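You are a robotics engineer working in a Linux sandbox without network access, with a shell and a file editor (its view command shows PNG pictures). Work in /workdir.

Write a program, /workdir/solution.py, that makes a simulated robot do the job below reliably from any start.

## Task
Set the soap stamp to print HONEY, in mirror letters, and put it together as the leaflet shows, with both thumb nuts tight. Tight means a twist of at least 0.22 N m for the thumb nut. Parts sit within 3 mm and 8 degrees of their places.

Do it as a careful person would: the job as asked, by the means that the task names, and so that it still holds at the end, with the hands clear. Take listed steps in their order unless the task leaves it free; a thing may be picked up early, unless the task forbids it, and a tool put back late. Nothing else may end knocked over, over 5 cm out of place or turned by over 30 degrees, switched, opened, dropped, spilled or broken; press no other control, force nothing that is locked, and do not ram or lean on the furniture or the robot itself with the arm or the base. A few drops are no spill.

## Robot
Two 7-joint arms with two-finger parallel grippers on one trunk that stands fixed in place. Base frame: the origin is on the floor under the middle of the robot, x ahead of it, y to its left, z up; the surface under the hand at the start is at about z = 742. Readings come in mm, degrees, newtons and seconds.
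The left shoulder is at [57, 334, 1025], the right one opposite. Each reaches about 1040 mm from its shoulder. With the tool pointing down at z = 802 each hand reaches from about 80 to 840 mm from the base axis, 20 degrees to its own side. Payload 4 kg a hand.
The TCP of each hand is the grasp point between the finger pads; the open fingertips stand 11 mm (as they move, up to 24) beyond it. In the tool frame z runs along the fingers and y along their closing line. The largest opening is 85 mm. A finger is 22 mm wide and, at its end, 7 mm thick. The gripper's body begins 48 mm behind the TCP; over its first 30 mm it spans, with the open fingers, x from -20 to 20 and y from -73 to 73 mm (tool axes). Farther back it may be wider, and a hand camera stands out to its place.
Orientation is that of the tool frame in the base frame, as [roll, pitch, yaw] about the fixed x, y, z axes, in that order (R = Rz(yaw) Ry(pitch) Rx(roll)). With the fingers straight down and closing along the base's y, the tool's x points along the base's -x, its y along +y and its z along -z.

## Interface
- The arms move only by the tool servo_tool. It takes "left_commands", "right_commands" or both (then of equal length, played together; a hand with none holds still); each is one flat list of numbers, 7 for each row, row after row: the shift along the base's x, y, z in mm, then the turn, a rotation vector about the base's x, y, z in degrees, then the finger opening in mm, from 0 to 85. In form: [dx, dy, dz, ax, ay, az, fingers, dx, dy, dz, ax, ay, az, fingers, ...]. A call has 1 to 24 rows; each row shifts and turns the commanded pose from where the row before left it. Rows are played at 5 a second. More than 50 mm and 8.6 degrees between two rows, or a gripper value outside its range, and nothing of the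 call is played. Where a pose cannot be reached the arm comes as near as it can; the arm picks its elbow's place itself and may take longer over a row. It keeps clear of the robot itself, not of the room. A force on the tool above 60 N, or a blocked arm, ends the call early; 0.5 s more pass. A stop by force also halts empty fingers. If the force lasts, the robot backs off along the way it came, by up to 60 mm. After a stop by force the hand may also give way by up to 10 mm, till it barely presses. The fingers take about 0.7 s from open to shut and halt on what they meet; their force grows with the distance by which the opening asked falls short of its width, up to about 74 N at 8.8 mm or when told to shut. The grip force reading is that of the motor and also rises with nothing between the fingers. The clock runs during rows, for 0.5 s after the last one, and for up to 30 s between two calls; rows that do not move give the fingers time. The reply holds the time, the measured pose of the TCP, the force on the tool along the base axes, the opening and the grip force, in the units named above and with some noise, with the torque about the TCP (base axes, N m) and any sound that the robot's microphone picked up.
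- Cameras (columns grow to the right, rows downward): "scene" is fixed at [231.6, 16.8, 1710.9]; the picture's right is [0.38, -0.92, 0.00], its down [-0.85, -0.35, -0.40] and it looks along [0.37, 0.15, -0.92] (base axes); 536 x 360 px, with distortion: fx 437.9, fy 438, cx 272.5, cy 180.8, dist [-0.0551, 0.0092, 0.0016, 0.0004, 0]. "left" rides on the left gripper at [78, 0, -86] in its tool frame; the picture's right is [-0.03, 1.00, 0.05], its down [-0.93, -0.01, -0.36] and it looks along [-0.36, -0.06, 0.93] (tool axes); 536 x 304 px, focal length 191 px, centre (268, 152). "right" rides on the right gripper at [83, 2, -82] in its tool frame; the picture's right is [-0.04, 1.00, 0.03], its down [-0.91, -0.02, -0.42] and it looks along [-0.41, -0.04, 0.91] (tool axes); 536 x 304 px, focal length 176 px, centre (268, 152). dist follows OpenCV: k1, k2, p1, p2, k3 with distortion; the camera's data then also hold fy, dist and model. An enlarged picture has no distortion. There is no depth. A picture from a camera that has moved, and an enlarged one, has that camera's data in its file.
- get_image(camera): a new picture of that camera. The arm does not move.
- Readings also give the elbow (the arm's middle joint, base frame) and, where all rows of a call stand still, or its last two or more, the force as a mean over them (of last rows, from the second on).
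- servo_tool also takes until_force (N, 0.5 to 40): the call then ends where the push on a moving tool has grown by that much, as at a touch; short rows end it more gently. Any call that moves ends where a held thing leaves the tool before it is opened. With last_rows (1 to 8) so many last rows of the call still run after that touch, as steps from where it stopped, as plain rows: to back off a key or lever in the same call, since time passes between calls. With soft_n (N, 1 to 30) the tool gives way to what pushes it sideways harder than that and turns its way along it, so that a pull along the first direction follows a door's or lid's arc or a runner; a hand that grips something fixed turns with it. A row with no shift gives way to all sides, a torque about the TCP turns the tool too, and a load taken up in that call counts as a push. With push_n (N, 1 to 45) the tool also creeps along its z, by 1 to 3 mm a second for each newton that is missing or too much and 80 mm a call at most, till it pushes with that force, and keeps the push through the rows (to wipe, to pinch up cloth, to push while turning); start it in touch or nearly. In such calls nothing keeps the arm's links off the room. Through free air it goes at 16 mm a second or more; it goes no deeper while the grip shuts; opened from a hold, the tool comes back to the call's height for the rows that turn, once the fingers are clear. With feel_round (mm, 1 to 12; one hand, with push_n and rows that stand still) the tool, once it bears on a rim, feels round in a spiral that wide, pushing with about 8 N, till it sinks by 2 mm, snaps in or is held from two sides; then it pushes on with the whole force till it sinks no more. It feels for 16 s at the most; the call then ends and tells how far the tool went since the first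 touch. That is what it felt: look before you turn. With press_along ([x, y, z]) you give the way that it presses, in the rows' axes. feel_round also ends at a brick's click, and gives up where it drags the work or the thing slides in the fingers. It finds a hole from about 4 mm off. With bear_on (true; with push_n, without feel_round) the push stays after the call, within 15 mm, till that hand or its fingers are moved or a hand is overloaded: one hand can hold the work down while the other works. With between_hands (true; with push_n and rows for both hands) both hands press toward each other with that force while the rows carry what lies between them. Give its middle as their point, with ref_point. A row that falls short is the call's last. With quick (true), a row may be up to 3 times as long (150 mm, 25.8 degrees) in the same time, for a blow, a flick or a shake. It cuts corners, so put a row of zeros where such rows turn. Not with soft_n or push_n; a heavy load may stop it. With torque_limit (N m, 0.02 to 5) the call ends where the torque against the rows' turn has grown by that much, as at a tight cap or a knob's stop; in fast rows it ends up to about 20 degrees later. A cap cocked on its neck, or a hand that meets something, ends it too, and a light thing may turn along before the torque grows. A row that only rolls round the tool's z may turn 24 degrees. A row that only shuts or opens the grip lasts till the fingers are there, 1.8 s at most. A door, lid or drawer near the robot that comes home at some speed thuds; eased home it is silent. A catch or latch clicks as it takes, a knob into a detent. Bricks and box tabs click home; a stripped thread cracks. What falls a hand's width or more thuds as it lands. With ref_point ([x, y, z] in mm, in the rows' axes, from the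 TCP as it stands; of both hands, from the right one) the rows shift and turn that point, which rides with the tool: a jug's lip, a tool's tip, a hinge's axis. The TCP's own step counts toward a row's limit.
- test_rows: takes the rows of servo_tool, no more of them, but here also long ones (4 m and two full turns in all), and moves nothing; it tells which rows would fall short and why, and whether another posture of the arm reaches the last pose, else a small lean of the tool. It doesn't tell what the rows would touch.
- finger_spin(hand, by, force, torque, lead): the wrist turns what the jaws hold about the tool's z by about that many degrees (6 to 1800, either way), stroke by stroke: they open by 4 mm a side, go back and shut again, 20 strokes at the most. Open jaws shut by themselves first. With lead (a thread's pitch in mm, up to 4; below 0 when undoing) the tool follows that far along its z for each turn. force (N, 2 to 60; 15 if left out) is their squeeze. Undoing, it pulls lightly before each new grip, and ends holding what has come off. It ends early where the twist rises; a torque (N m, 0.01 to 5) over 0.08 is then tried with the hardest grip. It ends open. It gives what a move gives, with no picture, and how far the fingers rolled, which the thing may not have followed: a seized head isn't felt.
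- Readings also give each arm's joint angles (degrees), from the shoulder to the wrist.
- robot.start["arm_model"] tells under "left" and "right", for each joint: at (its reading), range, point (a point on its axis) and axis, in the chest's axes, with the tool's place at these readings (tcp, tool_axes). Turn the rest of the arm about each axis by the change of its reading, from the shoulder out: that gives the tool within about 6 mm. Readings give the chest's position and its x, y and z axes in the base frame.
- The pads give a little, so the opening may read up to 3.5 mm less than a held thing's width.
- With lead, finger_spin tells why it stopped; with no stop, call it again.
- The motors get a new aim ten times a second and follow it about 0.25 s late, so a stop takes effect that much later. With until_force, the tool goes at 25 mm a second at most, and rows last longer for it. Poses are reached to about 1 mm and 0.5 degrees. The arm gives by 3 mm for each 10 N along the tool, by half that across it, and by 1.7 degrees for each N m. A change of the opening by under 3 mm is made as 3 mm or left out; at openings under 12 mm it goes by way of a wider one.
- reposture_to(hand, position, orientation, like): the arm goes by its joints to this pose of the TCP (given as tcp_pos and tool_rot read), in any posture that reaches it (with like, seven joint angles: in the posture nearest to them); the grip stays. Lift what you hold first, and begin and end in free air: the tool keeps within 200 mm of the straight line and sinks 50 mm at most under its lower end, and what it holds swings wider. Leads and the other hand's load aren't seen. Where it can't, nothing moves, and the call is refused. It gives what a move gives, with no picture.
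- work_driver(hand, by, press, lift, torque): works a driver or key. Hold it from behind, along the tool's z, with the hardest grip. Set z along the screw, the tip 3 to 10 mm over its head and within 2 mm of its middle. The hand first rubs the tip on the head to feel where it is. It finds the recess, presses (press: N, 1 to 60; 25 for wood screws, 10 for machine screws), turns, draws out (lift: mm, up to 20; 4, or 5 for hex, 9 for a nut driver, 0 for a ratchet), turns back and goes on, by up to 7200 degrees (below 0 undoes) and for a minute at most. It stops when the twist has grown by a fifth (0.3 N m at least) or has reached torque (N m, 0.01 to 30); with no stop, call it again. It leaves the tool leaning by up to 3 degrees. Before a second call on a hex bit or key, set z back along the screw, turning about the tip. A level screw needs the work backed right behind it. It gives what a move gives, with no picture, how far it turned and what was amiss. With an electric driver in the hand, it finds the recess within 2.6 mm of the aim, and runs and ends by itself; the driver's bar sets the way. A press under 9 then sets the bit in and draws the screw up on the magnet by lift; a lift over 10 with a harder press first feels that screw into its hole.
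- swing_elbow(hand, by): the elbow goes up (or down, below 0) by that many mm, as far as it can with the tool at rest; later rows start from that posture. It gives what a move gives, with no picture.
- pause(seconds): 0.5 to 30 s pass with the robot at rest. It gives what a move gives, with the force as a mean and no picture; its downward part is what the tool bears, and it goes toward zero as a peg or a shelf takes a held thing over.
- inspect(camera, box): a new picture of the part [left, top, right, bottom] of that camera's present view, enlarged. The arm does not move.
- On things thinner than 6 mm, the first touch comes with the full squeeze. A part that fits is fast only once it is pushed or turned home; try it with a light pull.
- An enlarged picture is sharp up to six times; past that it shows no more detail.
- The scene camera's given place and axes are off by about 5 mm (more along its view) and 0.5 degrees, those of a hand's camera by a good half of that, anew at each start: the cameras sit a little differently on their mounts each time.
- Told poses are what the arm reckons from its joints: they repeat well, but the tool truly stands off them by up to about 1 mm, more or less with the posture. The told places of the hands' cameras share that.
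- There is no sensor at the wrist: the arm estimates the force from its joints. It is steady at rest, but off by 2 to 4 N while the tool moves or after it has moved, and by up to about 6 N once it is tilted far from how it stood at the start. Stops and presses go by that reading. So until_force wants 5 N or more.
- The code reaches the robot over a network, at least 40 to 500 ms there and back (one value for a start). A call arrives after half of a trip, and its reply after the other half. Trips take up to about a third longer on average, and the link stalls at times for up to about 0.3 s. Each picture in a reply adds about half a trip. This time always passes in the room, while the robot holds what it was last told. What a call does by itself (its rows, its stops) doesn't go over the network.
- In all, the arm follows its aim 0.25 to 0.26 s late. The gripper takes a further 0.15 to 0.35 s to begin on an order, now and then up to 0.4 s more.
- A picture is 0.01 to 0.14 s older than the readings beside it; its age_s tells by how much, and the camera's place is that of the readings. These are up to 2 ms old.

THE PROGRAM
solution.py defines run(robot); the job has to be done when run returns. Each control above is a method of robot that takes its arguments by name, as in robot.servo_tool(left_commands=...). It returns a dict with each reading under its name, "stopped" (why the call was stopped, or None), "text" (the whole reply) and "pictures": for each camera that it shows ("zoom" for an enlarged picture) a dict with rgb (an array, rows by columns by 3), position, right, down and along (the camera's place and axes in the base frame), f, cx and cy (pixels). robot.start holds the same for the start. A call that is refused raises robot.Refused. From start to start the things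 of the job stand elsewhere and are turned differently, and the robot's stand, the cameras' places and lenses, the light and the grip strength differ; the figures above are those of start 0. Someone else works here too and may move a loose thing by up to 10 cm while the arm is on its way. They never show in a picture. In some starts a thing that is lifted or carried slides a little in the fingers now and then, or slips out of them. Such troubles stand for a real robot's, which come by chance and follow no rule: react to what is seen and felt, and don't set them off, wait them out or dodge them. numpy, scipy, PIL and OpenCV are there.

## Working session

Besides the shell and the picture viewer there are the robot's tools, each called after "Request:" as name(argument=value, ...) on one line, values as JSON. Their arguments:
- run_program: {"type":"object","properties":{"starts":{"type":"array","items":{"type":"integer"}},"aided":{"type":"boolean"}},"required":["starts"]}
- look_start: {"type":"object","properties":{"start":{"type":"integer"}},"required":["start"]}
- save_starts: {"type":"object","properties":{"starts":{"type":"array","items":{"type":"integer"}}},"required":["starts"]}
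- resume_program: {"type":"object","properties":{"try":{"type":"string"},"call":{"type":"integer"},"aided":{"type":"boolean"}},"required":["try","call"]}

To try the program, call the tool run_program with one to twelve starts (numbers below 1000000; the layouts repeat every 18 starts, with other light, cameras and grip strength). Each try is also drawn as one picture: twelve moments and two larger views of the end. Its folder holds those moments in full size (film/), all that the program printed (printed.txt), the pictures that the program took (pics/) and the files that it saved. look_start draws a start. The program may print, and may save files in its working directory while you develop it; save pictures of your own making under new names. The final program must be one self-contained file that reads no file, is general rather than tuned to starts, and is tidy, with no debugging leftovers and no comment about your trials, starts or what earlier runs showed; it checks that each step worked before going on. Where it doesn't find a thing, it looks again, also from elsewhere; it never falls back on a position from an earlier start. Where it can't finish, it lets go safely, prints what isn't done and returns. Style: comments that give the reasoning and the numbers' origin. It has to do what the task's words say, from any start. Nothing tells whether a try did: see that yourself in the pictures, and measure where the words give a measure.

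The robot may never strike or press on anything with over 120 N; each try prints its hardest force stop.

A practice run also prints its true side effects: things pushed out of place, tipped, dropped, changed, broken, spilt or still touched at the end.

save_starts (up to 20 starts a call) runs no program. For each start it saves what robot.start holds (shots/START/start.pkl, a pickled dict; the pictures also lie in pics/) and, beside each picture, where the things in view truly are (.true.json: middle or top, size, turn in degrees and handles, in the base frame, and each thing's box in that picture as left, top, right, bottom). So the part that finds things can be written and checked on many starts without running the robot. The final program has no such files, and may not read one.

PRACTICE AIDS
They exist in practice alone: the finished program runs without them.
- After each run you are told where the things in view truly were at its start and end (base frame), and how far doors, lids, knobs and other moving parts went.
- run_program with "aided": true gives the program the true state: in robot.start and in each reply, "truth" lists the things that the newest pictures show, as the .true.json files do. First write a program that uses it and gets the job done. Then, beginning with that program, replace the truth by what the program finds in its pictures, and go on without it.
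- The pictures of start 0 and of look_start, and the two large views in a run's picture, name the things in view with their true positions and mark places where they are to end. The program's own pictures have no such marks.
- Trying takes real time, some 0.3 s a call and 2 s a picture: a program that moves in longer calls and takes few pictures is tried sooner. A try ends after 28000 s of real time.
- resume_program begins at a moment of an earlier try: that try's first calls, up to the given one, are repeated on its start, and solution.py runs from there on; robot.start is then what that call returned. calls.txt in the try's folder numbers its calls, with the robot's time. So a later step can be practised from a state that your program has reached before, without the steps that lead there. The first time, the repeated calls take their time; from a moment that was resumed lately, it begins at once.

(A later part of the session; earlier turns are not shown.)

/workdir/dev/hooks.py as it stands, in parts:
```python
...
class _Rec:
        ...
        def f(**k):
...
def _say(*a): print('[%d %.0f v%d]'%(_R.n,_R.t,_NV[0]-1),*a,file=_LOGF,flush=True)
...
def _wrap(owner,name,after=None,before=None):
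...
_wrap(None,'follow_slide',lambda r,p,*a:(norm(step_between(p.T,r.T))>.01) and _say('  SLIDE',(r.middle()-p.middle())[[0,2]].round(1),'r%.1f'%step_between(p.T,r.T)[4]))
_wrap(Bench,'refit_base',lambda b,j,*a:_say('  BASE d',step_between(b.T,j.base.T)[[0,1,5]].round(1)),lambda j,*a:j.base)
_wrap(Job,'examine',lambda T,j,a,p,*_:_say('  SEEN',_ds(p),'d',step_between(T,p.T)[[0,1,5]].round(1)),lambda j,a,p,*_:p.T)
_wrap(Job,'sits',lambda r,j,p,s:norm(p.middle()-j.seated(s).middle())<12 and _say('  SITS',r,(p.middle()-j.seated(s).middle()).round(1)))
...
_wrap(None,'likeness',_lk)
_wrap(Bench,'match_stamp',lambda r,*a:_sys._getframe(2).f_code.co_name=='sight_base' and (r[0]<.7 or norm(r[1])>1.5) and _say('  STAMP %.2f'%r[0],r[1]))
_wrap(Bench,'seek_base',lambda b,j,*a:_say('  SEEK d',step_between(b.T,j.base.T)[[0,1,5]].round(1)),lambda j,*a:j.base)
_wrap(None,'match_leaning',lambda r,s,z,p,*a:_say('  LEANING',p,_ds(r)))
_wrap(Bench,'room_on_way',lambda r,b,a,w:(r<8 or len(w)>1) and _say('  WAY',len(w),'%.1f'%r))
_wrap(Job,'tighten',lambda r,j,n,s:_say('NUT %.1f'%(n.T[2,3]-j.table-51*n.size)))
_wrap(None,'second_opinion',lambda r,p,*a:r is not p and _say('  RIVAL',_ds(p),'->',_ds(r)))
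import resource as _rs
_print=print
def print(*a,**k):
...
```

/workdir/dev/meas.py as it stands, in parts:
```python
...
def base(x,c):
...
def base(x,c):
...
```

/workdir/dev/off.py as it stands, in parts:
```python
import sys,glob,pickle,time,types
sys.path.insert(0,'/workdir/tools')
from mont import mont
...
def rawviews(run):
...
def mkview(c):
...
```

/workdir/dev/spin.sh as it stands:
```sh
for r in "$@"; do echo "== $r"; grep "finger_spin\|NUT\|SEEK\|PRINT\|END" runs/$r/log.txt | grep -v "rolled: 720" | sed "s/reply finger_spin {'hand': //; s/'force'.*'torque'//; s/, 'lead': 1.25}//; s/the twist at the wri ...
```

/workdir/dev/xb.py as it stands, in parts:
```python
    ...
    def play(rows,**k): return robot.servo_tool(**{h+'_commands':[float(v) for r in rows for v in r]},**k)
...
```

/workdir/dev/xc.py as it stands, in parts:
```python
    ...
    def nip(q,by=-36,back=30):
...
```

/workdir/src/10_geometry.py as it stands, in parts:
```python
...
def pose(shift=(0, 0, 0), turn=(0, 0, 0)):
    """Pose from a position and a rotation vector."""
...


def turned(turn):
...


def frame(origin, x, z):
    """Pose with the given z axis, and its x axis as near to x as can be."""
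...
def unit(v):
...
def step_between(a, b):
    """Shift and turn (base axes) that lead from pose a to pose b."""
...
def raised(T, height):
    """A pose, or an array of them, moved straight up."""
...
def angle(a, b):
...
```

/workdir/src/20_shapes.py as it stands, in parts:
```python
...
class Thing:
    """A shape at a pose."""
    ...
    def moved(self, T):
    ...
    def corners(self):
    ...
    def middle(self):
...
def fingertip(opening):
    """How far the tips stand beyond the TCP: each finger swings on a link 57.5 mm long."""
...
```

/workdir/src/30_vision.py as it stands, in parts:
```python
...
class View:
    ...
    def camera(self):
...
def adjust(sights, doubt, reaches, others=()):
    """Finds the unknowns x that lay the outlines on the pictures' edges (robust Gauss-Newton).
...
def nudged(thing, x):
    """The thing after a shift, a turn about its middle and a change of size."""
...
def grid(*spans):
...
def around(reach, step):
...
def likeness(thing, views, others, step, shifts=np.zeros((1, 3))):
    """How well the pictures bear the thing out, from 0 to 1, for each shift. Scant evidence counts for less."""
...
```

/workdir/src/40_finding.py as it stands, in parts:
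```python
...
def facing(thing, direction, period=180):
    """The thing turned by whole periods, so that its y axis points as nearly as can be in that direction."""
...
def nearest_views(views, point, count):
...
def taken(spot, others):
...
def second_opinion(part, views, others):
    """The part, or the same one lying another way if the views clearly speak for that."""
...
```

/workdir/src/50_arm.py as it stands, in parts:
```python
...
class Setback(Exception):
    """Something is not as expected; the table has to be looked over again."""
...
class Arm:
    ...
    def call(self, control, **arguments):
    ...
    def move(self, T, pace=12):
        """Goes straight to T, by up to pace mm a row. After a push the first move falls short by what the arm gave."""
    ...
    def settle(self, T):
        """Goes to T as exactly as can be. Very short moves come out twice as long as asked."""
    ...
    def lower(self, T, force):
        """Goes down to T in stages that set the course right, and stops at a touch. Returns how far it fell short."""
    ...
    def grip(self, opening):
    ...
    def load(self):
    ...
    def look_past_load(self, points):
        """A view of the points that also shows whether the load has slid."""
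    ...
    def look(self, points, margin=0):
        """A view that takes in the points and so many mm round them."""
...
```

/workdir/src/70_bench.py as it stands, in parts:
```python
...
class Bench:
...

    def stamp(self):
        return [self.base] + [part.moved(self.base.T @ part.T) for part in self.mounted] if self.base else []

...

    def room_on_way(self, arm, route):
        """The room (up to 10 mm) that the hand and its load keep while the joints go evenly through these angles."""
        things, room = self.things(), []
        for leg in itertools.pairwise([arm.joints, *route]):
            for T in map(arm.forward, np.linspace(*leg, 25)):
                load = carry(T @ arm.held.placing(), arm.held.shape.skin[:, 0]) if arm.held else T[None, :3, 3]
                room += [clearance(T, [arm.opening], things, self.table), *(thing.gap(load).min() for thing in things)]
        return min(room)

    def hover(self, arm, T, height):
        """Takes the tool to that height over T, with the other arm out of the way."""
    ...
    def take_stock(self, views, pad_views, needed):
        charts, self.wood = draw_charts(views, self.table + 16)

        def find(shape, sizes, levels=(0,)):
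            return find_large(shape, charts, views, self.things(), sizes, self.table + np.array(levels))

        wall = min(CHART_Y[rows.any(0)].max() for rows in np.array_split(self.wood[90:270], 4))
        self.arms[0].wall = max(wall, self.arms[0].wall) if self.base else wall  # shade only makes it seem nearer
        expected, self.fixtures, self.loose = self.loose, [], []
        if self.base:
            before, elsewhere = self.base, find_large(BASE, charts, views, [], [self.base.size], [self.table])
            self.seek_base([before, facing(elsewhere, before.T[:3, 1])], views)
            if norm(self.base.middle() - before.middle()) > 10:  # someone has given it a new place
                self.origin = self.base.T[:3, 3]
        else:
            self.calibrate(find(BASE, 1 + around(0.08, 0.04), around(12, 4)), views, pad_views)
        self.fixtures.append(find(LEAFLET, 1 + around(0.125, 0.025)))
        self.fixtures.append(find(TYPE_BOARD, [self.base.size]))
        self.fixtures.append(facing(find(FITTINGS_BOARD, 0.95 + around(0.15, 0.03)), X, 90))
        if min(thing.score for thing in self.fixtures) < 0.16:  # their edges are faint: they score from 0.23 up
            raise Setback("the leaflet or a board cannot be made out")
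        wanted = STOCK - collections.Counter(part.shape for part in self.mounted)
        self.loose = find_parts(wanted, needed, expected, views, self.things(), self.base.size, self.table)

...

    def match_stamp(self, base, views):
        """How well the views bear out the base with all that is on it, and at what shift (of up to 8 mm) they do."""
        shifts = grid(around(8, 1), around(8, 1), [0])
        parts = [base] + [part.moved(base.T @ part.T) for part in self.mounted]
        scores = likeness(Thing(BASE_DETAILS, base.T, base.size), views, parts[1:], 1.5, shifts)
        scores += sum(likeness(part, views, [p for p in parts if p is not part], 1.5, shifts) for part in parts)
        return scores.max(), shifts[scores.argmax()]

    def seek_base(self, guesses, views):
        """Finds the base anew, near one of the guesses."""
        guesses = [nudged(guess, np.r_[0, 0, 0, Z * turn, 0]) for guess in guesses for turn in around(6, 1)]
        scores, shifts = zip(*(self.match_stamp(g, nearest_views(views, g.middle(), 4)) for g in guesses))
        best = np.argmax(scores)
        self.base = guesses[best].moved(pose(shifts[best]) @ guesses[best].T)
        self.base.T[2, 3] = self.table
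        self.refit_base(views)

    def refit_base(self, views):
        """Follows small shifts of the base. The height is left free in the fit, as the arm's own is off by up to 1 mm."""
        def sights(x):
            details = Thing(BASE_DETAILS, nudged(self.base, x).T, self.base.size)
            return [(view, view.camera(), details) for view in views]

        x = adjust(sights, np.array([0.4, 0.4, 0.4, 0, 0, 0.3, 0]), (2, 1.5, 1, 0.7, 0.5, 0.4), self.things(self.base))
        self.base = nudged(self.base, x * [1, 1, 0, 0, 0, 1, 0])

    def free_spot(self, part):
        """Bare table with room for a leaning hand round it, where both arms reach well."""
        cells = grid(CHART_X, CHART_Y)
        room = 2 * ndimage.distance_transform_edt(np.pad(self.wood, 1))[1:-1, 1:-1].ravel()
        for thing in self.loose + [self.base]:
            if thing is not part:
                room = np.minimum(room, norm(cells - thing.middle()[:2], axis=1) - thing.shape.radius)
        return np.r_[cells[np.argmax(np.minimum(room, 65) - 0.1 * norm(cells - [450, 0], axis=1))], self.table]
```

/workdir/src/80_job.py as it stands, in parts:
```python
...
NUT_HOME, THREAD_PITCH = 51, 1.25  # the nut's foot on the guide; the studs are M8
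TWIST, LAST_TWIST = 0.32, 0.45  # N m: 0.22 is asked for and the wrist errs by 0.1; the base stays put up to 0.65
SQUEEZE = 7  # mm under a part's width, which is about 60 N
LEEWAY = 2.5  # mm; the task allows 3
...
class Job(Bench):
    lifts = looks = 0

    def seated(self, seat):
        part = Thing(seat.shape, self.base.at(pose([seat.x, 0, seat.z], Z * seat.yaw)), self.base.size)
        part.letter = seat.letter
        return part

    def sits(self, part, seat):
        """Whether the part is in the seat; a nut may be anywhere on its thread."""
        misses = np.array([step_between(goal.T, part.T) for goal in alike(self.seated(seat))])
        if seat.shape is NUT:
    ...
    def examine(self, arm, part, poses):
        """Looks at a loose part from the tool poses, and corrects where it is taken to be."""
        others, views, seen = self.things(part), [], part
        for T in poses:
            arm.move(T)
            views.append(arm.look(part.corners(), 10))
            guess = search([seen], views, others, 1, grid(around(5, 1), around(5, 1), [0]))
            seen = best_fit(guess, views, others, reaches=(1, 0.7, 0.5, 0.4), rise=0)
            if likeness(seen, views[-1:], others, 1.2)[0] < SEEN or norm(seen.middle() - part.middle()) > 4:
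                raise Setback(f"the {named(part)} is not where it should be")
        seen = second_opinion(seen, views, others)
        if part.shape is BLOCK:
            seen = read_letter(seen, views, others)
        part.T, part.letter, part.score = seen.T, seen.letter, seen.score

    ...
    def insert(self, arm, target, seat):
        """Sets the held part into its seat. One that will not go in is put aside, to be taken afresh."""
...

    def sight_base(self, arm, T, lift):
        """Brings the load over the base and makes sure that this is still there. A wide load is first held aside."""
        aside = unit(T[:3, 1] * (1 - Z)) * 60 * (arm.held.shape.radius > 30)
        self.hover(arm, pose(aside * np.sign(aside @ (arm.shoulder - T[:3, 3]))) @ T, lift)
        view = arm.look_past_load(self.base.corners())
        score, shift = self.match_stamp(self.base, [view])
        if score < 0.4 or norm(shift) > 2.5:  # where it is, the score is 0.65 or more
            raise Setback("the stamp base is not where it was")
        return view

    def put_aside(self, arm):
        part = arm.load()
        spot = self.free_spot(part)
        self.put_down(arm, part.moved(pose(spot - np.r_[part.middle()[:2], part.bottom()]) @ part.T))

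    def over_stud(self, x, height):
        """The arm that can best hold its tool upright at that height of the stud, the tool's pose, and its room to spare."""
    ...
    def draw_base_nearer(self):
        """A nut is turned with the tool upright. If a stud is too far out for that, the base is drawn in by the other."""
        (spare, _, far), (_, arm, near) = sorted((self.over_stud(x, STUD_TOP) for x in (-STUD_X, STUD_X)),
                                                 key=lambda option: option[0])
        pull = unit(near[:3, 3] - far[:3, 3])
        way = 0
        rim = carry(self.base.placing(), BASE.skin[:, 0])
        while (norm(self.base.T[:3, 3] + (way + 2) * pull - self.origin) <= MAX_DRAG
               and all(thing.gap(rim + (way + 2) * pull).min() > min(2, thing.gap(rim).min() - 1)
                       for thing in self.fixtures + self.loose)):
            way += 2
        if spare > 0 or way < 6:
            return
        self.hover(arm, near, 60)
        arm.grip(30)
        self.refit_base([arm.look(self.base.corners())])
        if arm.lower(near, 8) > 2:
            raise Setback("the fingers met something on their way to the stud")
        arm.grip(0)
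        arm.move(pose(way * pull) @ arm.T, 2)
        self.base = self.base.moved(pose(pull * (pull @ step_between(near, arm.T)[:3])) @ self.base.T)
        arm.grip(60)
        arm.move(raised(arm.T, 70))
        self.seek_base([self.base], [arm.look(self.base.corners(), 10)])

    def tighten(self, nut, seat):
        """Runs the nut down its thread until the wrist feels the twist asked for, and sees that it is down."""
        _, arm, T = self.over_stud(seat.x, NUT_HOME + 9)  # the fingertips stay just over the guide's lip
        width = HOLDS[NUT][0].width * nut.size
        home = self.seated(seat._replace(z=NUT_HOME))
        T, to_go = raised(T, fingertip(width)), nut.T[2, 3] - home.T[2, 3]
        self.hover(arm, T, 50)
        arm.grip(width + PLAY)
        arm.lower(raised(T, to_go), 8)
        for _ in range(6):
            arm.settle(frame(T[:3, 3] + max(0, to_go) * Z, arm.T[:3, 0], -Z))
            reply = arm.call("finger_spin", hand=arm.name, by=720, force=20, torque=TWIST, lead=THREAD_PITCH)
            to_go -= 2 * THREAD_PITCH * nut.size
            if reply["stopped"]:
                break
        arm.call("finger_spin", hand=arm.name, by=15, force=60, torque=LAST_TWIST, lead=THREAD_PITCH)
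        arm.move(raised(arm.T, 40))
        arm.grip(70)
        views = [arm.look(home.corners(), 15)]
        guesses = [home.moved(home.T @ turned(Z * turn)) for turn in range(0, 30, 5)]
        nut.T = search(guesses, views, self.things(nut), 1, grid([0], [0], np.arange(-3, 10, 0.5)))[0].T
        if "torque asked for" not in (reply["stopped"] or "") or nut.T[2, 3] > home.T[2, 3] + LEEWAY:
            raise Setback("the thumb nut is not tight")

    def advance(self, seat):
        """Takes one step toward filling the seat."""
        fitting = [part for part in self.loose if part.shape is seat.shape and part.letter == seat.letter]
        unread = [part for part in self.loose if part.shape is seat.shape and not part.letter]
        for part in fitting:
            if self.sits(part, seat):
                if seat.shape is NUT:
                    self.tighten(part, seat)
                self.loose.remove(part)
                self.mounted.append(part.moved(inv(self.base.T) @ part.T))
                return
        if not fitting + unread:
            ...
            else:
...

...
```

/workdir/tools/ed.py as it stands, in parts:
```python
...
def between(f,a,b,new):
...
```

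View /workdir/pics/n1.png

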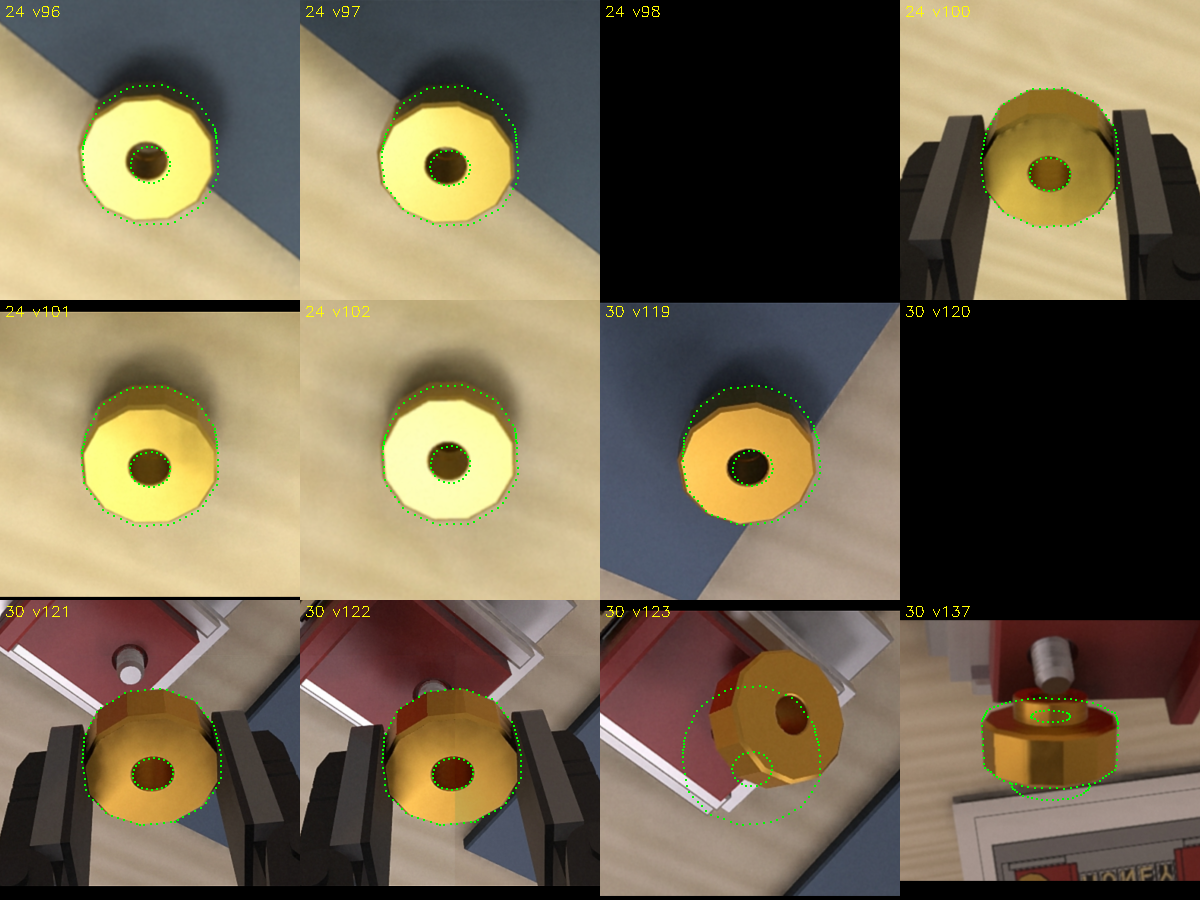

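```bash
cd /workdir && grep -A1 -H "LOW examine" runs/01[456]_*/log.txt | grep -v "^--" | sed 's/runs\///; s/\/log.txt//' | cut -c1-130 | grep "LOW\|PRINT"; echo; grep -B8 -A22 "does not sit right" runs/016_start25/log.txt | grep -v "leaflet\|_board\|  [KL] \[" | cut -c1-170|head -32; echo; grep -B6 -A16 "did not close squarely" runs/016_start28/log.txt | grep -v "leaflet\|_board\|  [KL] \[" | cut -c1-170; echo;  grep -B7 -A22 "fingers met something" runs/016_start32/log.txt | grep -v "leaflet\|_board\|  [KL] \[" | cut -c1-170
```

```text
014_start0:[515 598 v72]   LOW examine clamp [0.28]
014_start0:[520 601 v73]   LOW examine clamp [0.26]
014_start0:[954 1290 v126]   LOW examine nut [0.04]
014_start0-[954 1290 v126] PRINT Looking again: the thumb nut is not where it should be.
014_start1:[363 429 v40]   LOW examine block [0.]
014_start1-[363 429 v40] PRINT Looking again: the letter block is not where it should be.
014_start13:[1241 1640 v148]   LOW examine clamp [0.23]
014_start13-[1241 1640 v148] PRINT Looking again: the window clamp is not where it should be.
014_start2:[370 435 v53]   LOW examine spacer [0.35]
014_start2:[410 489 v60]   LOW examine spacer [0.35]
014_start2:[514 600 v72]   LOW examine clamp [0.24]
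014_start2-[514 600 v72] PRINT Looking again: the window clamp is not where it should be.
015_start1:[801 1071 v106]   LOW examine O [0.]
015_start1-[801 1071 v106] PRINT Looking again: the letter block O is not where it should be.
015_start11:[621 808 v89]   LOW examine guide [0.36]
015_start3:[457 532 v55]   LOW examine N [0.36]
015_start8:[209 184 v25]   LOW examine E [0.34]
015_start8:[212 186 v26]   LOW examine E [0.29]
015_start8:[756 773 v99]   LOW examine spacer [0.28]
015_start8:[906 901 v113]   LOW examine spacer [0.24]
015_start8-[906 901 v113] PRINT Looking again: the spacer is not where it should be.
015_start8:[1048 1011 v126]   LOW examine spacer [0.36]
015_start8:[1091 1060 v133]   LOW examine clamp [0.33]
015_start8-[1091 1060 v133] PRINT Looking again: the window clamp is not where it should be.
015_start8:[1383 1281 v160]   LOW examine clamp [0.32]
015_start8-[1383 1281 v160] PRINT Looking again: the window clamp is not where it should be.
015_start8:[1526 1374 v173]   LOW examine clamp [0.24]
015_start8-[1526 1374 v173] PRINT Looking again: the window clamp is not where it should be.
015_start8:[1670 1479 v186]   LOW examine clamp [0.23]
015_start8-[1670 1479 v186] PRINT Looking again: the window clamp is not where it should be.
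015_start8:[1967 1713 v213]   LOW examine clamp [0.35]
015_start8-[1967 1713 v213] PRINT Looking again: the window clamp is not where it should be.
015_start9:[172 147 v19]   LOW examine block [0.]
015_start9-[172 147 v19] PRINT Looking again: the letter block is not where it should be.
016_start23:[422 470 v60]   LOW examine spacer [0.29]
016_start23:[926 1435 v122]   LOW examine nut [0.09]
016_start23-[926 1435 v122] PRINT Looking again: the thumb nut is not where it should be.
016_start23:[1339 1729 v159]   LOW examine nut [0.07]
016_start23-[1339 1729 v159] PRINT Looking again: the thumb nut is not where it should be.
016_start23:[1480 1839 v172]   LOW examine nut [0.1]
016_start23-[1480 1839 v172] PRINT Looking again: the thumb nut is not where it should be.
016_start23:[1622 1951 v185]   LOW examine nut [0.17]
016_start23-[1622 1951 v185] PRINT Looking again: the thumb nut is not where it should be.
016_start24:[697 994 v96]   LOW examine nut [0.34]
016_start24:[735 1044 v102]   LOW examine nut [0.23]
016_start24-[735 1044 v102] PRINT Looking again: the thumb nut is not where it should be.
016_start25:[1304 1890 v163]   LOW examine nut [0.16]
016_start25-[1304 1890 v163] PRINT Looking again: the thumb nut is not where it should be.
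016_start25:[1717 2226 v200]   LOW examine nut [0.16]
016_start25-[1717 2226 v200] PRINT Looking again: the thumb nut is not where it should be.
016_start26:[216 279 v25]   LOW examine E [0.34]
016_start26:[846 1487 v124]   LOW examine nut [0.]
016_start26-[846 1487 v124] PRINT Looking again: the thumb nut is not where it should be.
016_start28:[484 623 v69]   LOW examine spacer [0.35]
016_start30:[848 1319 v123]   LOW examine nut [0.07]
016_start30-[848 1319 v123] PRINT Looking again: the thumb nut is not where it should be.
016_start32:[486 528 v62]   LOW examine block [0.34]
016_start51:[748 1120 v111]   LOW examine nut [0.]
016_start51-[748 1120 v111] PRINT Looking again: the thumb nut is not where it should be.

[669 818 v98]   HOLD w37.3/37.5 off [-0.3  0.1  0.9] r-0.8
[679 826 v99]   SLIDE [-0.1  0.2] r0.0
[685 832 v100]   SLIDE [-0.1  0.2] r0.3
[685 832 v100]   BASE d [-0.2 -0.5  0.2]
[693 843 v100]   LOWER 12 short 0.7 [0.5 0.1] F [-2.9 -1.4  6.5]
[703 853 v102]   RIVAL guide [647.1 120.5 795. ] y12.0 t0.0 s0.49 -> guide [645.2 120.2 791. ] y12.9 t168.7 s0.65
[703 853 v102]   SEEN guide [645.2 120.2 791. ] y12.9 t168.7 s0.65 d [ -0.2  -0.  -17.7]
[703 853 v102]   SITS False [-1.6 -0.5 -4. ]
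[703 853 v102] PRINT Looking again: the bar guide does not sit right.
[840 936 v114]   BASE d [ 0.1 -0.1 -0.5]
[840 936 v114]   SEEK d [ 0.1 -0.1 -0.5]
[840 936 v114]   LEANING [642.   116.   759.94] guide [641.9 118.7 771.2] y-37.7 t90.0 s0.20
[840 936 v114]   LEANING [638.   114.   779.94] guide [646.8 120.7 794.4] y12.2 t0.0 s0.58
[840 936 v114] STOCK table 743.9 size 1.041 wall 662
    base [583.8 106.9 775.2] y-168.3 t0.0 s0.00
    nut [ 455.5 -261.8  751. ] y6.6 t0.0 s0.71
    nut [545.7 -98.3 759. ] y13.1 t0.0 s0.67
    guide [ 621.  -249.5  761.2] y-107.8 t0.0 s0.65
    guide [646.8 120.7 794.4] y12.2 t0.0 s0.58
[840 936 v114]   SITS True [-0.2  0.7 -0.6]
[840 936 v114] PLAN right guide [ 621.  -249.5  761.2] y-107.8 t0.0 s0.65 -> guide [520.6  93.8 795. ] y-168.3 t0.0 s0.00 w37.5 tilt 0/0 tip [-13.5   0.    6.2] final
[848 977 v116]   SEEN guide [ 621.1 -248.6  761.2] y-108.0 t0.0 s0.84 d [ 0.1  1.  -0.2]
[856 989 v117]   HOLD w37.5/37.5 off [ 0.1 -0.   0.6] r-0.5
[866 999 v118]   SLIDE [-0.3  0.3] r0.0
[872 1005 v119]   SLIDE [-0.1  0.1] r0.0
[872 1005 v119]   BASE d [ 0.2  0.3 -0.2]

[683 855 v96]   SEEN guide [693.8  96.5 792.3] y2.9 t0.0 s0.58 d [-1.  -0.1 -0.1]
[683 855 v96]   SITS True [-0.2 -0.1 -0. ]
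[683 855 v96]   SITS True [-0.2 -0.1 -0. ]
[683 855 v96] PLAN right guide [ 620.7 -256.2  761.4] y-92.8 t0.0 s0.41 -> guide [569.8  89.8 792.3] y-176.8 t0.0 s0.00 w36.1 tilt 0/0 tip [-13.    0.    7.5] final
[691 866 v98]   SEEN guide [ 620.9 -255.5  761.4] y-96.4 t0.0 s0.80 d [-0.5  0.7 -3.5]
[695 875 v98]   LOWER 8 short 1.2 [ 0.1 -0.1] F [2.  0.1 1.7]
[697 878 v98] PRINT Looking again: the fingers did not close squarely on the bar guide.
[835 976 v110]   BASE d [ 0.6 -0.6  0.1]
[835 976 v110]   SEEK d [0.6 0.4 0.1]
[835 976 v110] STOCK table 743.2 size 1.003 wall 628
    base [632.5  93.6 773.3] y-176.7 t0.0 s0.00
    nut [ 535.9 -128.6  757.9] y25.3 t0.0 s0.65
    nut [ 568.5 -296.9  758.3] y20.5 t0.0 s0.64
    guide [ 635.6 -258.   760.4] y-96.8 t0.0 s0.65
[835 976 v110] PLAN right guide [ 635.6 -258.   760.4] y-96.8 t0.0 s0.65 -> guide [450.    0.  753.2] y-30.0 t0.0 s0.65 w48.1 tilt 0/0 tip [-12.   0.   3.] 
[842 1004 v112]   SEEN guide [ 635.3 -258.   760.4] y-96.8 t0.0 s0.65 d [-0.2 -0.   0.1]
[850 1015 v113]   HOLD w48.1/48.1 off [0.6 0.2 0.3] r1.0
[856 1023 v114]   SLIDE [-0.2  0.1] r0.3

[473 500 v59]   SEEN block [450.9  -2.  753.5] y-134.6 t90.0 s0.62 d [ 0.8 -1.4  0.4]
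[473 500 v59] PLAN right block [450.9  -2.  753.5] y-134.6 t90.0 s0.62 -> block [450.    0.  763.9] y-30.0 t0.0 s0.62 w21.6 tilt 30/60 tip [ 0.9  0.  16.2] final
[481 516 v61]   SEEN H [449.3  -0.1 753.5] y-134.8 t90.0 s0.56 d [-1.7  1.9 -0.2]
[481 516 v61] PLAN left block [693.9 288.8 758.2] y-113.6 t69.9 s0.45 -> block [422.   80.  763.9] y180.0 t0.0 s0.45 w13.8 tilt 25/45 tip [ 0.  -2.1 13.7] final
[486 528 v62]   LOW examine block [0.34]
[489 531 v63]   SEEN block [693.4 289.4 758.2] y-113.9 t69.9 s0.39 d [-0.5  0.5 -0.2]
[493 539 v63]   LOWER 8 short 2.8 [0.5 0. ] F [-2.3  1.8  7.1]
[493 539 v63] PRINT Looking again: the fingers met something on their way to the letter block.
[631 624 v75]   BASE d [-0.  -0.2 -0. ]
[631 624 v75]   SEEK d [-0.  -0.2 -0. ]
[631 624 v75] STOCK table 746.6 size 0.984 wall 646
    base [603.   92.8 776.2] y-7.7 t0.0 s0.42
    guide [ 568.5 -258.1  763.2] y-128.9 t0.0 s0.74
    guide [ 592.3 -132.6  764.2] y-125.0 t0.0 s0.73
    spacer [ 534.5 -128.6  760.4] y-0.2 t0.0 s0.69
    spacer [ 514.  -235.6  760.3] y-0.9 t0.0 s0.65
    nut [ 498.2 -275.7  761.6] y3.9 t0.0 s0.63
    H [450.6  -1.8 752.1] y136.1 t90.0 s0.60
    clamp [ 664.3 -188.7  772.3] y85.3 t0.0 s0.52
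    nut [ 569.8 -188.3  761.7] y7.9 t0.0 s0.52
    block [694.2 288.6 758.4] y-114.2 t71.5 s0.50
[631 624 v75] PLAN left block [694.2 288.6 758.4] y-114.2 t71.5 s0.50 -> block [406.   70.  763.9] y-30.0 t0.0 s0.50 w13.8 tilt 12/60 tip [ 0.   0.9 16.2] final
[638 648 v77]   SEEN block [694.2 289.1 758.4] y-114.6 t71.5 s0.58 d [-0.1  0.4 -0.5]
[645 658 v78]   HOLD w13.6/13.8 off [-1.1 -0.  -0.1] r-0.6
[647 662 v78]   WAY 1 -2.3
```

```bash
cd /workdir && ls runs/016_start24 runs/019_start25; cat tools/tr.py; tail -5 runs/016_start24/printed.txt | cut -c1-600; for r in runs/01[2456]_*; do [ -f $r/log.txt ] && echo $r $(grep -m1 -o "size [0-9.]*" $r/log.txt) $(grep "finger_spin" $r/log.txt | sed "s/.*'by': \([0-9]*\).*'torque': \([0-9.]*\).*} \(.\?\).*rolled: \([0-9]*\).*/\4\3/"); done
```

```text
runs/016_start24:
calls.txt
film
film.png
log.txt
printed.txt
rec.pkl
solution.py
views.pkl

runs/019_start25:
calls.txt
film
film.png
log.txt
pics
printed.txt
solution.py
import json,sys,pickle
def truth(s):
    T={}
    for c in ('scene','left','right'):
        for t in json.load(open(f'/workdir/shots/{s}/pics/000_{c}.true.json'))['things']:
            T[(t['name'],tuple(t['centre']))]=t
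    return sorted(T.values(),key=lambda t:t['name'])
if __name__=='__main__':
  for s in sys.argv[1:]:
    st=pickle.load(open(f'/workdir/shots/{s}/start.pkl','rb'))
    print('==',s,st['left_tcp_pos'],st['right_tcp_pos'])
    print('; '.join(f"{t['name'].replace('brass letter ','').replace(' block','').split()[-1]} {[int(v) for v in t['centre']]} y{int(t['yaw'])}"+(f" TILT{t['tilt']}" if t['tilt'] else '') for t in truth(s)))
Looking again: the stamp base is not where it was.
Looking again: the thumb nut is not where it should be.
The stamp is set to HONEY and both nuts are tight.
runs/012_start0 size 1.013
runs/012_start16 size 0.949 720N 720N 629t 720N 720N 631t
runs/012_start2 size 0.940
runs/014_start0 size 1.014 720 720 720 218t
runs/014_start1 size 1.070
runs/014_start13 size 1.022
runs/014_start2 size 0.939
runs/015_start1 size 1.068 720 720 720 11t 720 720 720 32t
runs/015_start11 size 0.933 720 720 720 302t 720 720 720 306t 68t 1t 1t 0t 0t 0t 1t 1t
runs/015_start17 size 1.045
runs/015_start3 size 0.926 720 720 720 95t 720 720 720 97t
runs/015_start4 size 0.956 720 720 720 295t 720 720 720 311t 66t 1t 1t 1t 1t 0t 1t 1t
runs/015_start8 size 0.940
runs/015_start9 size 1.046 720 710 361t 720 720 351t
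runs/016_start23 size 0.952 720 720 720 292t 1t 720 720 720 306t 1t
runs/016_start24 size 0.973 720 720 683t 0t 720 710 681t 1t
runs/016_start25 size 1.041 720 720 720 119t 0t 720 720 720 119t 1t 360t 15 403t 15
runs/016_start26 size 0.941 720 720 720 399t 0t 720 720 720 404t 0t
runs/016_start28 size 1.003 720 720 720 97t 0t 720 720 720 91t 1t
runs/016_start30 size 1.046 720 720 720 424t 15 720 720 720 436t 0t
runs/016_start32 size 0.984 720 720 656t 14 720 720 709t 1t
runs/016_start51 size 0.971 720 720 522t 15 720 720 543t 15
```

```bash
cd /workdir && cat dev/sv.py dev/w5.py tools/ed.py
```

```text
exec(open('/workdir/dev/off.py').read())
def surveys(run):
    """(index of first view, raw views, raw view after) of each survey"""
    R=rawviews(run);out=[];i=0
    while i<len(R):
        if R[i]['where'][-1]=='photograph':
            out.append((i,R[i:i+12],R[i+12] if i+12<len(R) else None));i+=12
        else: i+=1
    return [o for o in out if len(o[1])==12],R
def bench_for(run,k,S=None):
    S,R=S or surveys(run);i,raw,after=S[k]
    V=[mkview(c) for c in raw];A={}
    for v in V:
        a=A.setdefault(v.arm.name,v.arm);v.arm=a
        a.mount=([c['mount'] for c in R if c['arm']==a.name])[-1]
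    b=Job.__new__(Job);b.arms=[A['left'],A['right']];c=raw[0] if raw[0]['things'] else after
    T=[th(p) for p in c['things']];b.table=c['table'];b.base=T[0];b.origin=b.base.T[:3,3];m=c['mounted']
    b.mounted=[t.moved(inv(b.base.T)@t.T) for t in T[1:1+m]];b.fixtures=[t for t in T[1+m:] if t.shape not in KINDS and k];b.loose=[t for t in T[1+m:] if t.shape in KINDS and k]
    b.walls=[]
    for a in b.arms: a.palette=measure_palette([v for v in V if v.arm is a],b.table)
    return b,V
exec(open('/workdir/dev/sv.py').read())
import resource
_ml=match_leaning
def match_leaning(*a):
    t=time.time();r=_ml(*a);print('   leaning',a[2],ds(r),'%.0fs'%(time.time()-t));return r
for a in sys.argv[1:]:
    run,k=a.split(':');b,V=bench_for(run,int(k));t=time.time();b0=b.base
    b.arms[0].wall=0
    b.take_stock(V,[],SEATS[len(b.mounted)].shape)
    print(a,'%.0fs'%(time.time()-t),'mem %.0f'%(resource.getrusage(0).ru_maxrss/1024),'base d',step_between(b0.T,b.base.T)[[0,1,5]])
    for t in b.fixtures+b.loose: print('  ',ds(t))
    del V,b
def sub(f,a,b):
    import glob
    f=f if '/' in f else glob.glob(f'/workdir/src/{f}*')[0]
    s=open(f).read();assert s.count(a)==1,(f,a,s.count(a));open(f,'w').write(s.replace(a,b))
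def between(f,a,b,new):
    import glob
    f=f if '/' in f else glob.glob(f'/workdir/src/{f}*')[0]
    s=open(f).read();assert s.count(a)==1,(f,a,s.count(a));i=s.index(a);j=s.index(b,i+1) if b else len(s);open(f,'w').write(s[:i]+new+s[j:])
```

```bash
cd /workdir && cat > dev/k1.py <<'E'
exec(open('/workdir/dev/sv.py').read())
for run in sys.argv[1:]:
    R=rawviews(run)
    for k,c in enumerate(R):
        if 'sight_base' in c['where'] and c['mounted']>=8:
            v=mkview(c);v.hand.append(v.load[0]);b=Job.__new__(Job);T=v.things;m=c['mounted'];b.base=b0=T[0];b.table=c['table']
            b.mounted=[t.moved(inv(b.base.T)@t.T) for t in T[1:1+m]];b.fixtures=T[1+m:];b.loose=[]
            b.seek_base([b0],[v]);s=SEATS[m]
            print(run,k,m,step_between(b0.T,b.base.T)[[0,1,5]].round(1),'at seat',step_between(b0.at(pose(X*s.x)),b.base.at(pose(X*s.x)))[:2].round(1))
E
python dev/k1.py 016_start{23,24,26,28,30,32,51}
```

```text
016_start23 83 8 [ 0.8 -0.   0.7] at seat [0.4 0.7]
016_start23 90 9 [-0.1 -0.2  0.1] at seat [-0.  -0.3]
016_start23 97 10 [ 0.   0.6 -0.3] at seat [0.2 0.3]
016_start23 105 11 [-0.2  0.7 -0.9] at seat [-0.7  1.6]
016_start24 77 8 [ 0.3 -0.2 -0.1] at seat [ 0.4 -0.1]
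016_start24 84 9 [ 0.1 -0.   0.1] at seat [0.2 0. ]
016_start24 91 10 [ 0.1 -1.1  0. ] at seat [ 0.  -1.1]
016_start24 99 11 [-1.1  1.7 -1.2] at seat [-2.3  0.8]
016_start24 118 11 [ 0.  -0.2 -0.1] at seat [-0.  -0.2]
016_start26 92 8 [ 0.6 -0.3  0. ] at seat [ 0.5 -0.4]
016_start26 105 9 [ 0.1 -0.   0. ] at seat [0.1 0. ]
016_start26 112 10 [-0.5 -0.1 -0.1] at seat [-0.4  0. ]
016_start26 155 11 [-0.  0.  0.] at seat [-0.  0.]
016_start28 93 8 [-0.2 -0.1 -0. ] at seat [-0.2 -0.1]
016_start28 120 9 [ 0.5  0.1 -0.1] at seat [0.5 0.2]
016_start28 127 10 [-0.5  0.   0. ] at seat [-0.5  0.1]
016_start28 135 11 [ 0.2 -0.6 -0.3] at seat [ 0.1 -0.2]
016_start30 99 8 [ 1.  -0.4  0.1] at seat [ 0.9 -0.4]
016_start30 106 9 [-0.1  0.6 -0. ] at seat [-0.1  0.6]
016_start30 113 10 [-0.  -0.6  0.2] at seat [-0.2 -0.6]
016_start30 121 11 [-1.8  1.2 -1.9] at seat [-4.3  1.5]
016_start30 151 11 [ 0.1 -0.1  0.1] at seat [ 0.2 -0.1]
016_start32 126 8 [ 0.4  0.1 -0.1] at seat [0.5 0.2]
016_start32 133 9 [-0.3  0.3  0.3] at seat [-0.3  0.6]
016_start32 140 10 [-0.5 -0.2 -0.2] at seat [-0.4  0. ]
016_start32 176 11 [-0.   0.2  0.2] at seat [0.  0.4]
016_start51 91 8 [-0. -0.  0.] at seat [-0.  -0.1]
016_start51 98 9 [ 0.4 -0.1 -0.2] at seat [ 0.3 -0.3]
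016_start51 105 10 [-0.4 -0.4  0. ] at seat [-0.4 -0.4]
016_start51 127 11 [ 0.3 -0.2  0. ] at seat [ 0.3 -0.2]
```

```bash
cd /workdir && cp -r src /tmp/src_016 && python - <<'E'
import sys;sys.path.insert(0,'/workdir/tools');from ed import *
sub('80','''TWIST, LAST_TWIST = 0.32, 0.45  # N m: 0.22 is asked for and the wrist errs by 0.1; the base stays put up to 0.65
''','''TWIST = 0.3  # N m: 0.22 is asked for, and the wrist's reading errs by about 0.1
NIP = 15  # degrees more, as that reading is also noisy; a seated nut gains about 0.015 N m a degree
''')
between('80','    def sight_base(','    def put_aside(','''    def sight_base(self, arm, T, lift):
        """Brings the load over the base and sees whether this has shifted. A wide load is first held aside."""
        aside = unit(T[:3, 1] * (1 - Z)) * 60 * (arm.held.shape.radius > 30)
        self.hover(arm, pose(aside * np.sign(aside @ (arm.shoulder - T[:3, 3]))) @ T, lift)
        view = arm.look_past_load(self.base.corners())
        seen = self.seek_base([self.base], [view])
        shift = norm(seen.corners() - self.base.corners(), axis=1).max()
        if seen.score < 0.4 or shift > 8:  # where it is, the score is 0.65 or more
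            raise Setback("the stamp base is not where it was")
        if shift > 2:  # less than that may be the error of a single view
            self.base = seen
        return view

''')
between('80','    def tighten(','    def advance(','''    def nip(self, arm, width, degrees):
        """Turns the nut by a set angle. The hand presses on it meanwhile, so that the base does not turn along."""
        arm.move(arm.T @ turned(-Z * degrees))
        arm.grip(0)
        if abs(arm.width - width) > 3:
            arm.grip(max(arm.width, width) + PLAY)
            raise Setback("the fingers did not close squarely on the thumb nut")
        arm.play([np.zeros(6)] * 4 + [np.r_[0, 0, 0, -Z * degrees / 10]] * 10, push_n=15)
        arm.grip(width + PLAY)

    def tighten(self, nut, seat):
        """Runs the nut down until the wrist feels the twist, checks by the turns that it is home, and nips it up."""
        _, arm, T = self.over_stud(seat.x, NUT_HOME + 9)  # the fingertips stay just over the guide's lip
        width, home = HOLDS[NUT][0].width * nut.size, self.table + NUT_HOME * nut.size
        T = raised(T, fingertip(width))
        self.hover(arm, T, 50)
        arm.grip(width + PLAY)
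        if arm.lower(raised(T, nut.T[2, 3] - home), 8) > 2:
            raise Setback("the fingers met something on their way to the thumb nut")
        if self.begun is seat:  # on a nut that is tight already, the wrist would feel no rise and spin the base
            self.nip(arm, width, -60)
        self.begun = seat
        for _ in range(6):  # two turns at a time; the way down is about seven
            arm.settle(frame(T[:3, 3] + (nut.T[2, 3] - home) * Z, arm.T[:3, 0], -Z))
            reply = arm.call("finger_spin", hand=arm.name, by=720, force=20, torque=TWIST, lead=THREAD_PITCH)
            nut.T[2, 3] = max(home, nut.T[2, 3] - reply["fingers rolled"] / 360 * THREAD_PITCH)
            if reply["stopped"]:
                break
        if "torque asked for" not in (reply["stopped"] or "") or nut.T[2, 3] > home + LEEWAY:
            raise Setback("the thumb nut does not run home")
        self.nip(arm, width, NIP)
        arm.move(raised(arm.T, 50))

''')
sub('80','''    lifts = looks = 0
''','''    lifts = looks = 0
    begun = None  # the seat whose nut was turned last
''')
sub('80','''            self.refit_base(views)
''','''            self.base = self.refit(self.base, views)
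''')
sub('80','''        self.refit_base([arm.look(self.base.corners())])
''','''        self.base = self.refit(self.base, [arm.look(self.base.corners())])
''')
sub('80','''        self.seek_base([self.base], [arm.look(self.base.corners(), 10)])
''','''        self.base = self.seek_base([self.base], [arm.look(self.base.corners(), 10)])
''')
sub('80','''        seen = second_opinion(seen, views, others)
''','''        if not taken(seen.middle() * (1 - Z), [self.base]):
            seen = second_opinion(seen, views, others)
''')
between('70','    def stamp(self):','    def room_on_way(','''    def stamp(self, base):
        return [base] + [part.moved(base.T @ part.T) for part in self.mounted] if base else []

    def things(self, but=None):
        return [thing for thing in self.stamp(self.base) + self.fixtures + self.loose if thing is not but]

''')
sub('70','''            self.seek_base([before, facing(elsewhere, before.T[:3, 1])], views)
''','''            self.base = self.seek_base([before, facing(elsewhere, before.T[:3, 1])], views)
''')
between('70','    def match_stamp(','    def free_spot(','''    def match_stamp(self, base, views):
        """The base at that shift (of up to 8 mm) at which the views best bear it out, with all that is on it."""
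        shifts, parts = grid(around(8, 1), around(8, 1), [0]), self.stamp(base)
        scores = likeness(Thing(BASE_DETAILS, base.T, base.size), views, parts[1:], 1.5, shifts)
        scores += sum(likeness(part, views, [p for p in parts if p is not part], 1.5, shifts) for part in parts)
        base = base.moved(pose(shifts[scores.argmax()]) @ base.T)
        base.T[2, 3], base.score = self.table, scores.max()
        return base

    def seek_base(self, guesses, views):
        """The base, found anew near one of the guesses."""
        guesses = [nudged(guess, np.r_[0, 0, 0, Z * turn, 0]) for guess in guesses for turn in around(6, 1)]
        matches = [self.match_stamp(guess, nearest_views(views, guess.middle(), 4)) for guess in guesses]
        return self.refit(max(matches, key=lambda base: base.score), views)

    def refit(self, base, views):
        """The base after a small correction. Its height is left free in the fit, as the arm's is off by up to 1 mm."""
        def sights(x):
            details = Thing(BASE_DETAILS, nudged(base, x).T, base.size)
            return [(view, view.camera(), details) for view in views]

        others = self.stamp(base)[1:] + self.fixtures + self.loose
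        x = adjust(sights, np.array([0.4, 0.4, 0.4, 0, 0, 0.3, 0]), (2, 1.5, 1, 0.7, 0.5, 0.4), others)
        return nudged(base, x * [1, 1, 0, 0, 0, 1, 0])

''')
h='/workdir/dev/hooks.py'
between(h,"_wrap(Bench,'refit_base'","_wrap(Job,'examine'","""_wrap(Bench,'refit',lambda r,j,b,*a:_sys._getframe(2).f_code.co_name!='seek_base' and _say('  BASE d',step_between(b.T,r.T)[[0,1,5]].round(1)))
""")
between(h,"_wrap(Bench,'match_stamp'","_wrap(None,'match_leaning'","""_wrap(Bench,'seek_base',lambda r,j,*a:_say('  SEEK d',step_between(j.base.T,r.T)[[0,1,5]].round(1),'%.2f max %.1f'%(r.score,norm(r.corners()-j.base.corners(),axis=1).max())))
""")
between(h,"_wrap(Job,'tighten'","_wrap(None,'second_opinion'","""_wrap(Job,'tighten',lambda r,j,n,s:_say('NUT %.1f'%(n.T[2,3]-j.table-51*n.size)))
_wrap(Arm,'play',lambda b,a,s,**k:'push_n' in k and _say('  NIP',step_between(b[0],a.T).round(1),'w',b[1],a.width,'F',a.force,'Tz',_R.last[a.name+'_torque'][2],'grip',_R.last[a.name+'_grasp_force']),lambda a,*_,**k:(a.T,a.width))
""")
E
cat > dev/k1.py <<'E'
exec(open('/workdir/dev/sv.py').read())
for run in sys.argv[1:]:
    R=rawviews(run);out=[]
    for k,c in enumerate(R):
        if 'sight_base' in c['where']:
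            v=mkview(c);v.hand.append(v.load[0]);b=Job.__new__(Job);T=v.things;m=c['mounted'];b.base=b0=T[0];b.table=c['table']
            b.mounted=[t.moved(inv(b.base.T)@t.T) for t in T[1:1+m]];b.fixtures=T[1+m:];b.loose=[]
            t=time.time();r=b.seek_base([b0],[v])
            out.append('%d:%.1f(%.1f)'%(m,norm(r.corners()-b0.corners(),axis=1).max(),r.score))
    print(run,*out,'%.1fs'%(time.time()-t),flush=True)
E
python - <<'E'
import pickle
s,l=pickle.load(open('/workdir/runs/016_start24/rec.pkl','rb'))
r=[x for x in l if x[1]=='finger_spin'][2][3];print({k:v for k,v in r.items() if not k.startswith(('left_','right_','text','chest'))})
E
python dev/k1.py 016_start{23,24,26,28} & python dev/k1.py 016_start{25,30,32,51}; wait
```

```text
{'stopped': 'the twist at the wrist rose to the torque asked for', 't': 961.7, 'fingers rolled': 683.0, 'strokes': 6, 'pictures': None}
016_start23 0:0.7(0.8) 1:1.1(1.5) 2:0.2(1.8) 3:0.3(2.2) 4:0.3(2.8) 5:1.4(0.6) 6:1.5(2.9) 7:1.9(3.3) 8:1.9(1.3) 9:0.3(3.2) 10:1.0(1.8) 11:2.3(3.3) 1.0s
016_start25 0:0.5(0.7) 1:0.3(1.5) 2:0.3(2.1) 3:0.4(2.0) 4:0.2(2.8) 5:2.1(1.7) 6:0.9(3.7) 7:0.1(3.4) 8:3.2(0.8) 9:1.1(3.4) 10:3.0(1.6) 11:2.3(4.5) 1.0s
016_start24 0:0.6(0.8) 1:0.6(1.5) 2:0.7(1.4) 3:0.4(1.7) 4:0.3(1.5) 5:1.8(3.1) 6:1.1(3.6) 7:0.3(3.4) 8:0.4(1.6) 9:0.3(3.3) 10:1.1(4.2) 11:3.6(3.7) 11:0.3(2.4) 1.1s
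016_start30 0:0.3(0.8) 1:0.5(1.2) 2:0.2(1.5) 3:0.6(1.3) 4:0.9(1.9) 5:0.4(3.3) 6:0.9(3.0) 7:1.3(2.5) 8:1.2(2.8) 9:0.6(3.1) 10:0.8(4.2) 11:5.8(4.4) 11:0.2(3.9) 1.1s
016_start26 0:0.2(0.8) 1:0.3(1.5) 2:0.1(1.7) 3:0.2(1.5) 4:0.2(1.9) 5:0.2(3.0) 6:0.3(2.3) 7:2.6(2.4) 8:0.7(2.9) 9:0.2(1.2) 10:0.7(3.8) 11:0.0(2.3) 1.1s
016_start32 0:0.9(0.7) 1:0.4(1.4) 2:0.8(1.6) 3:0.7(1.5) 4:0.2(1.7) 5:0.3(3.2) 6:0.4(0.7) 7:0.3(3.4) 8:0.6(3.1) 9:0.9(1.3) 10:0.7(3.8) 11:0.5(2.3) 1.1s
016_start28 0:1.0(0.8) 1:0.3(1.4) 2:0.6(1.2) 3:0.7(2.2) 4:0.3(2.9) 5:1.6(0.6) 6:0.6(4.0) 7:2.8(3.3) 8:0.3(3.1) 9:0.6(1.2) 10:0.6(2.3) 11:1.2(4.2) 0.9s
016_start51 0:0.5(0.8) 1:0.3(1.4) 2:0.2(1.6) 3:0.2(1.8) 4:0.2(1.7) 5:0.5(3.1) 6:0.1(3.5) 7:0.0(3.2) 8:0.1(1.4) 9:0.7(3.6) 10:0.6(3.9) 11:0.4(4.5) 1.0s
```

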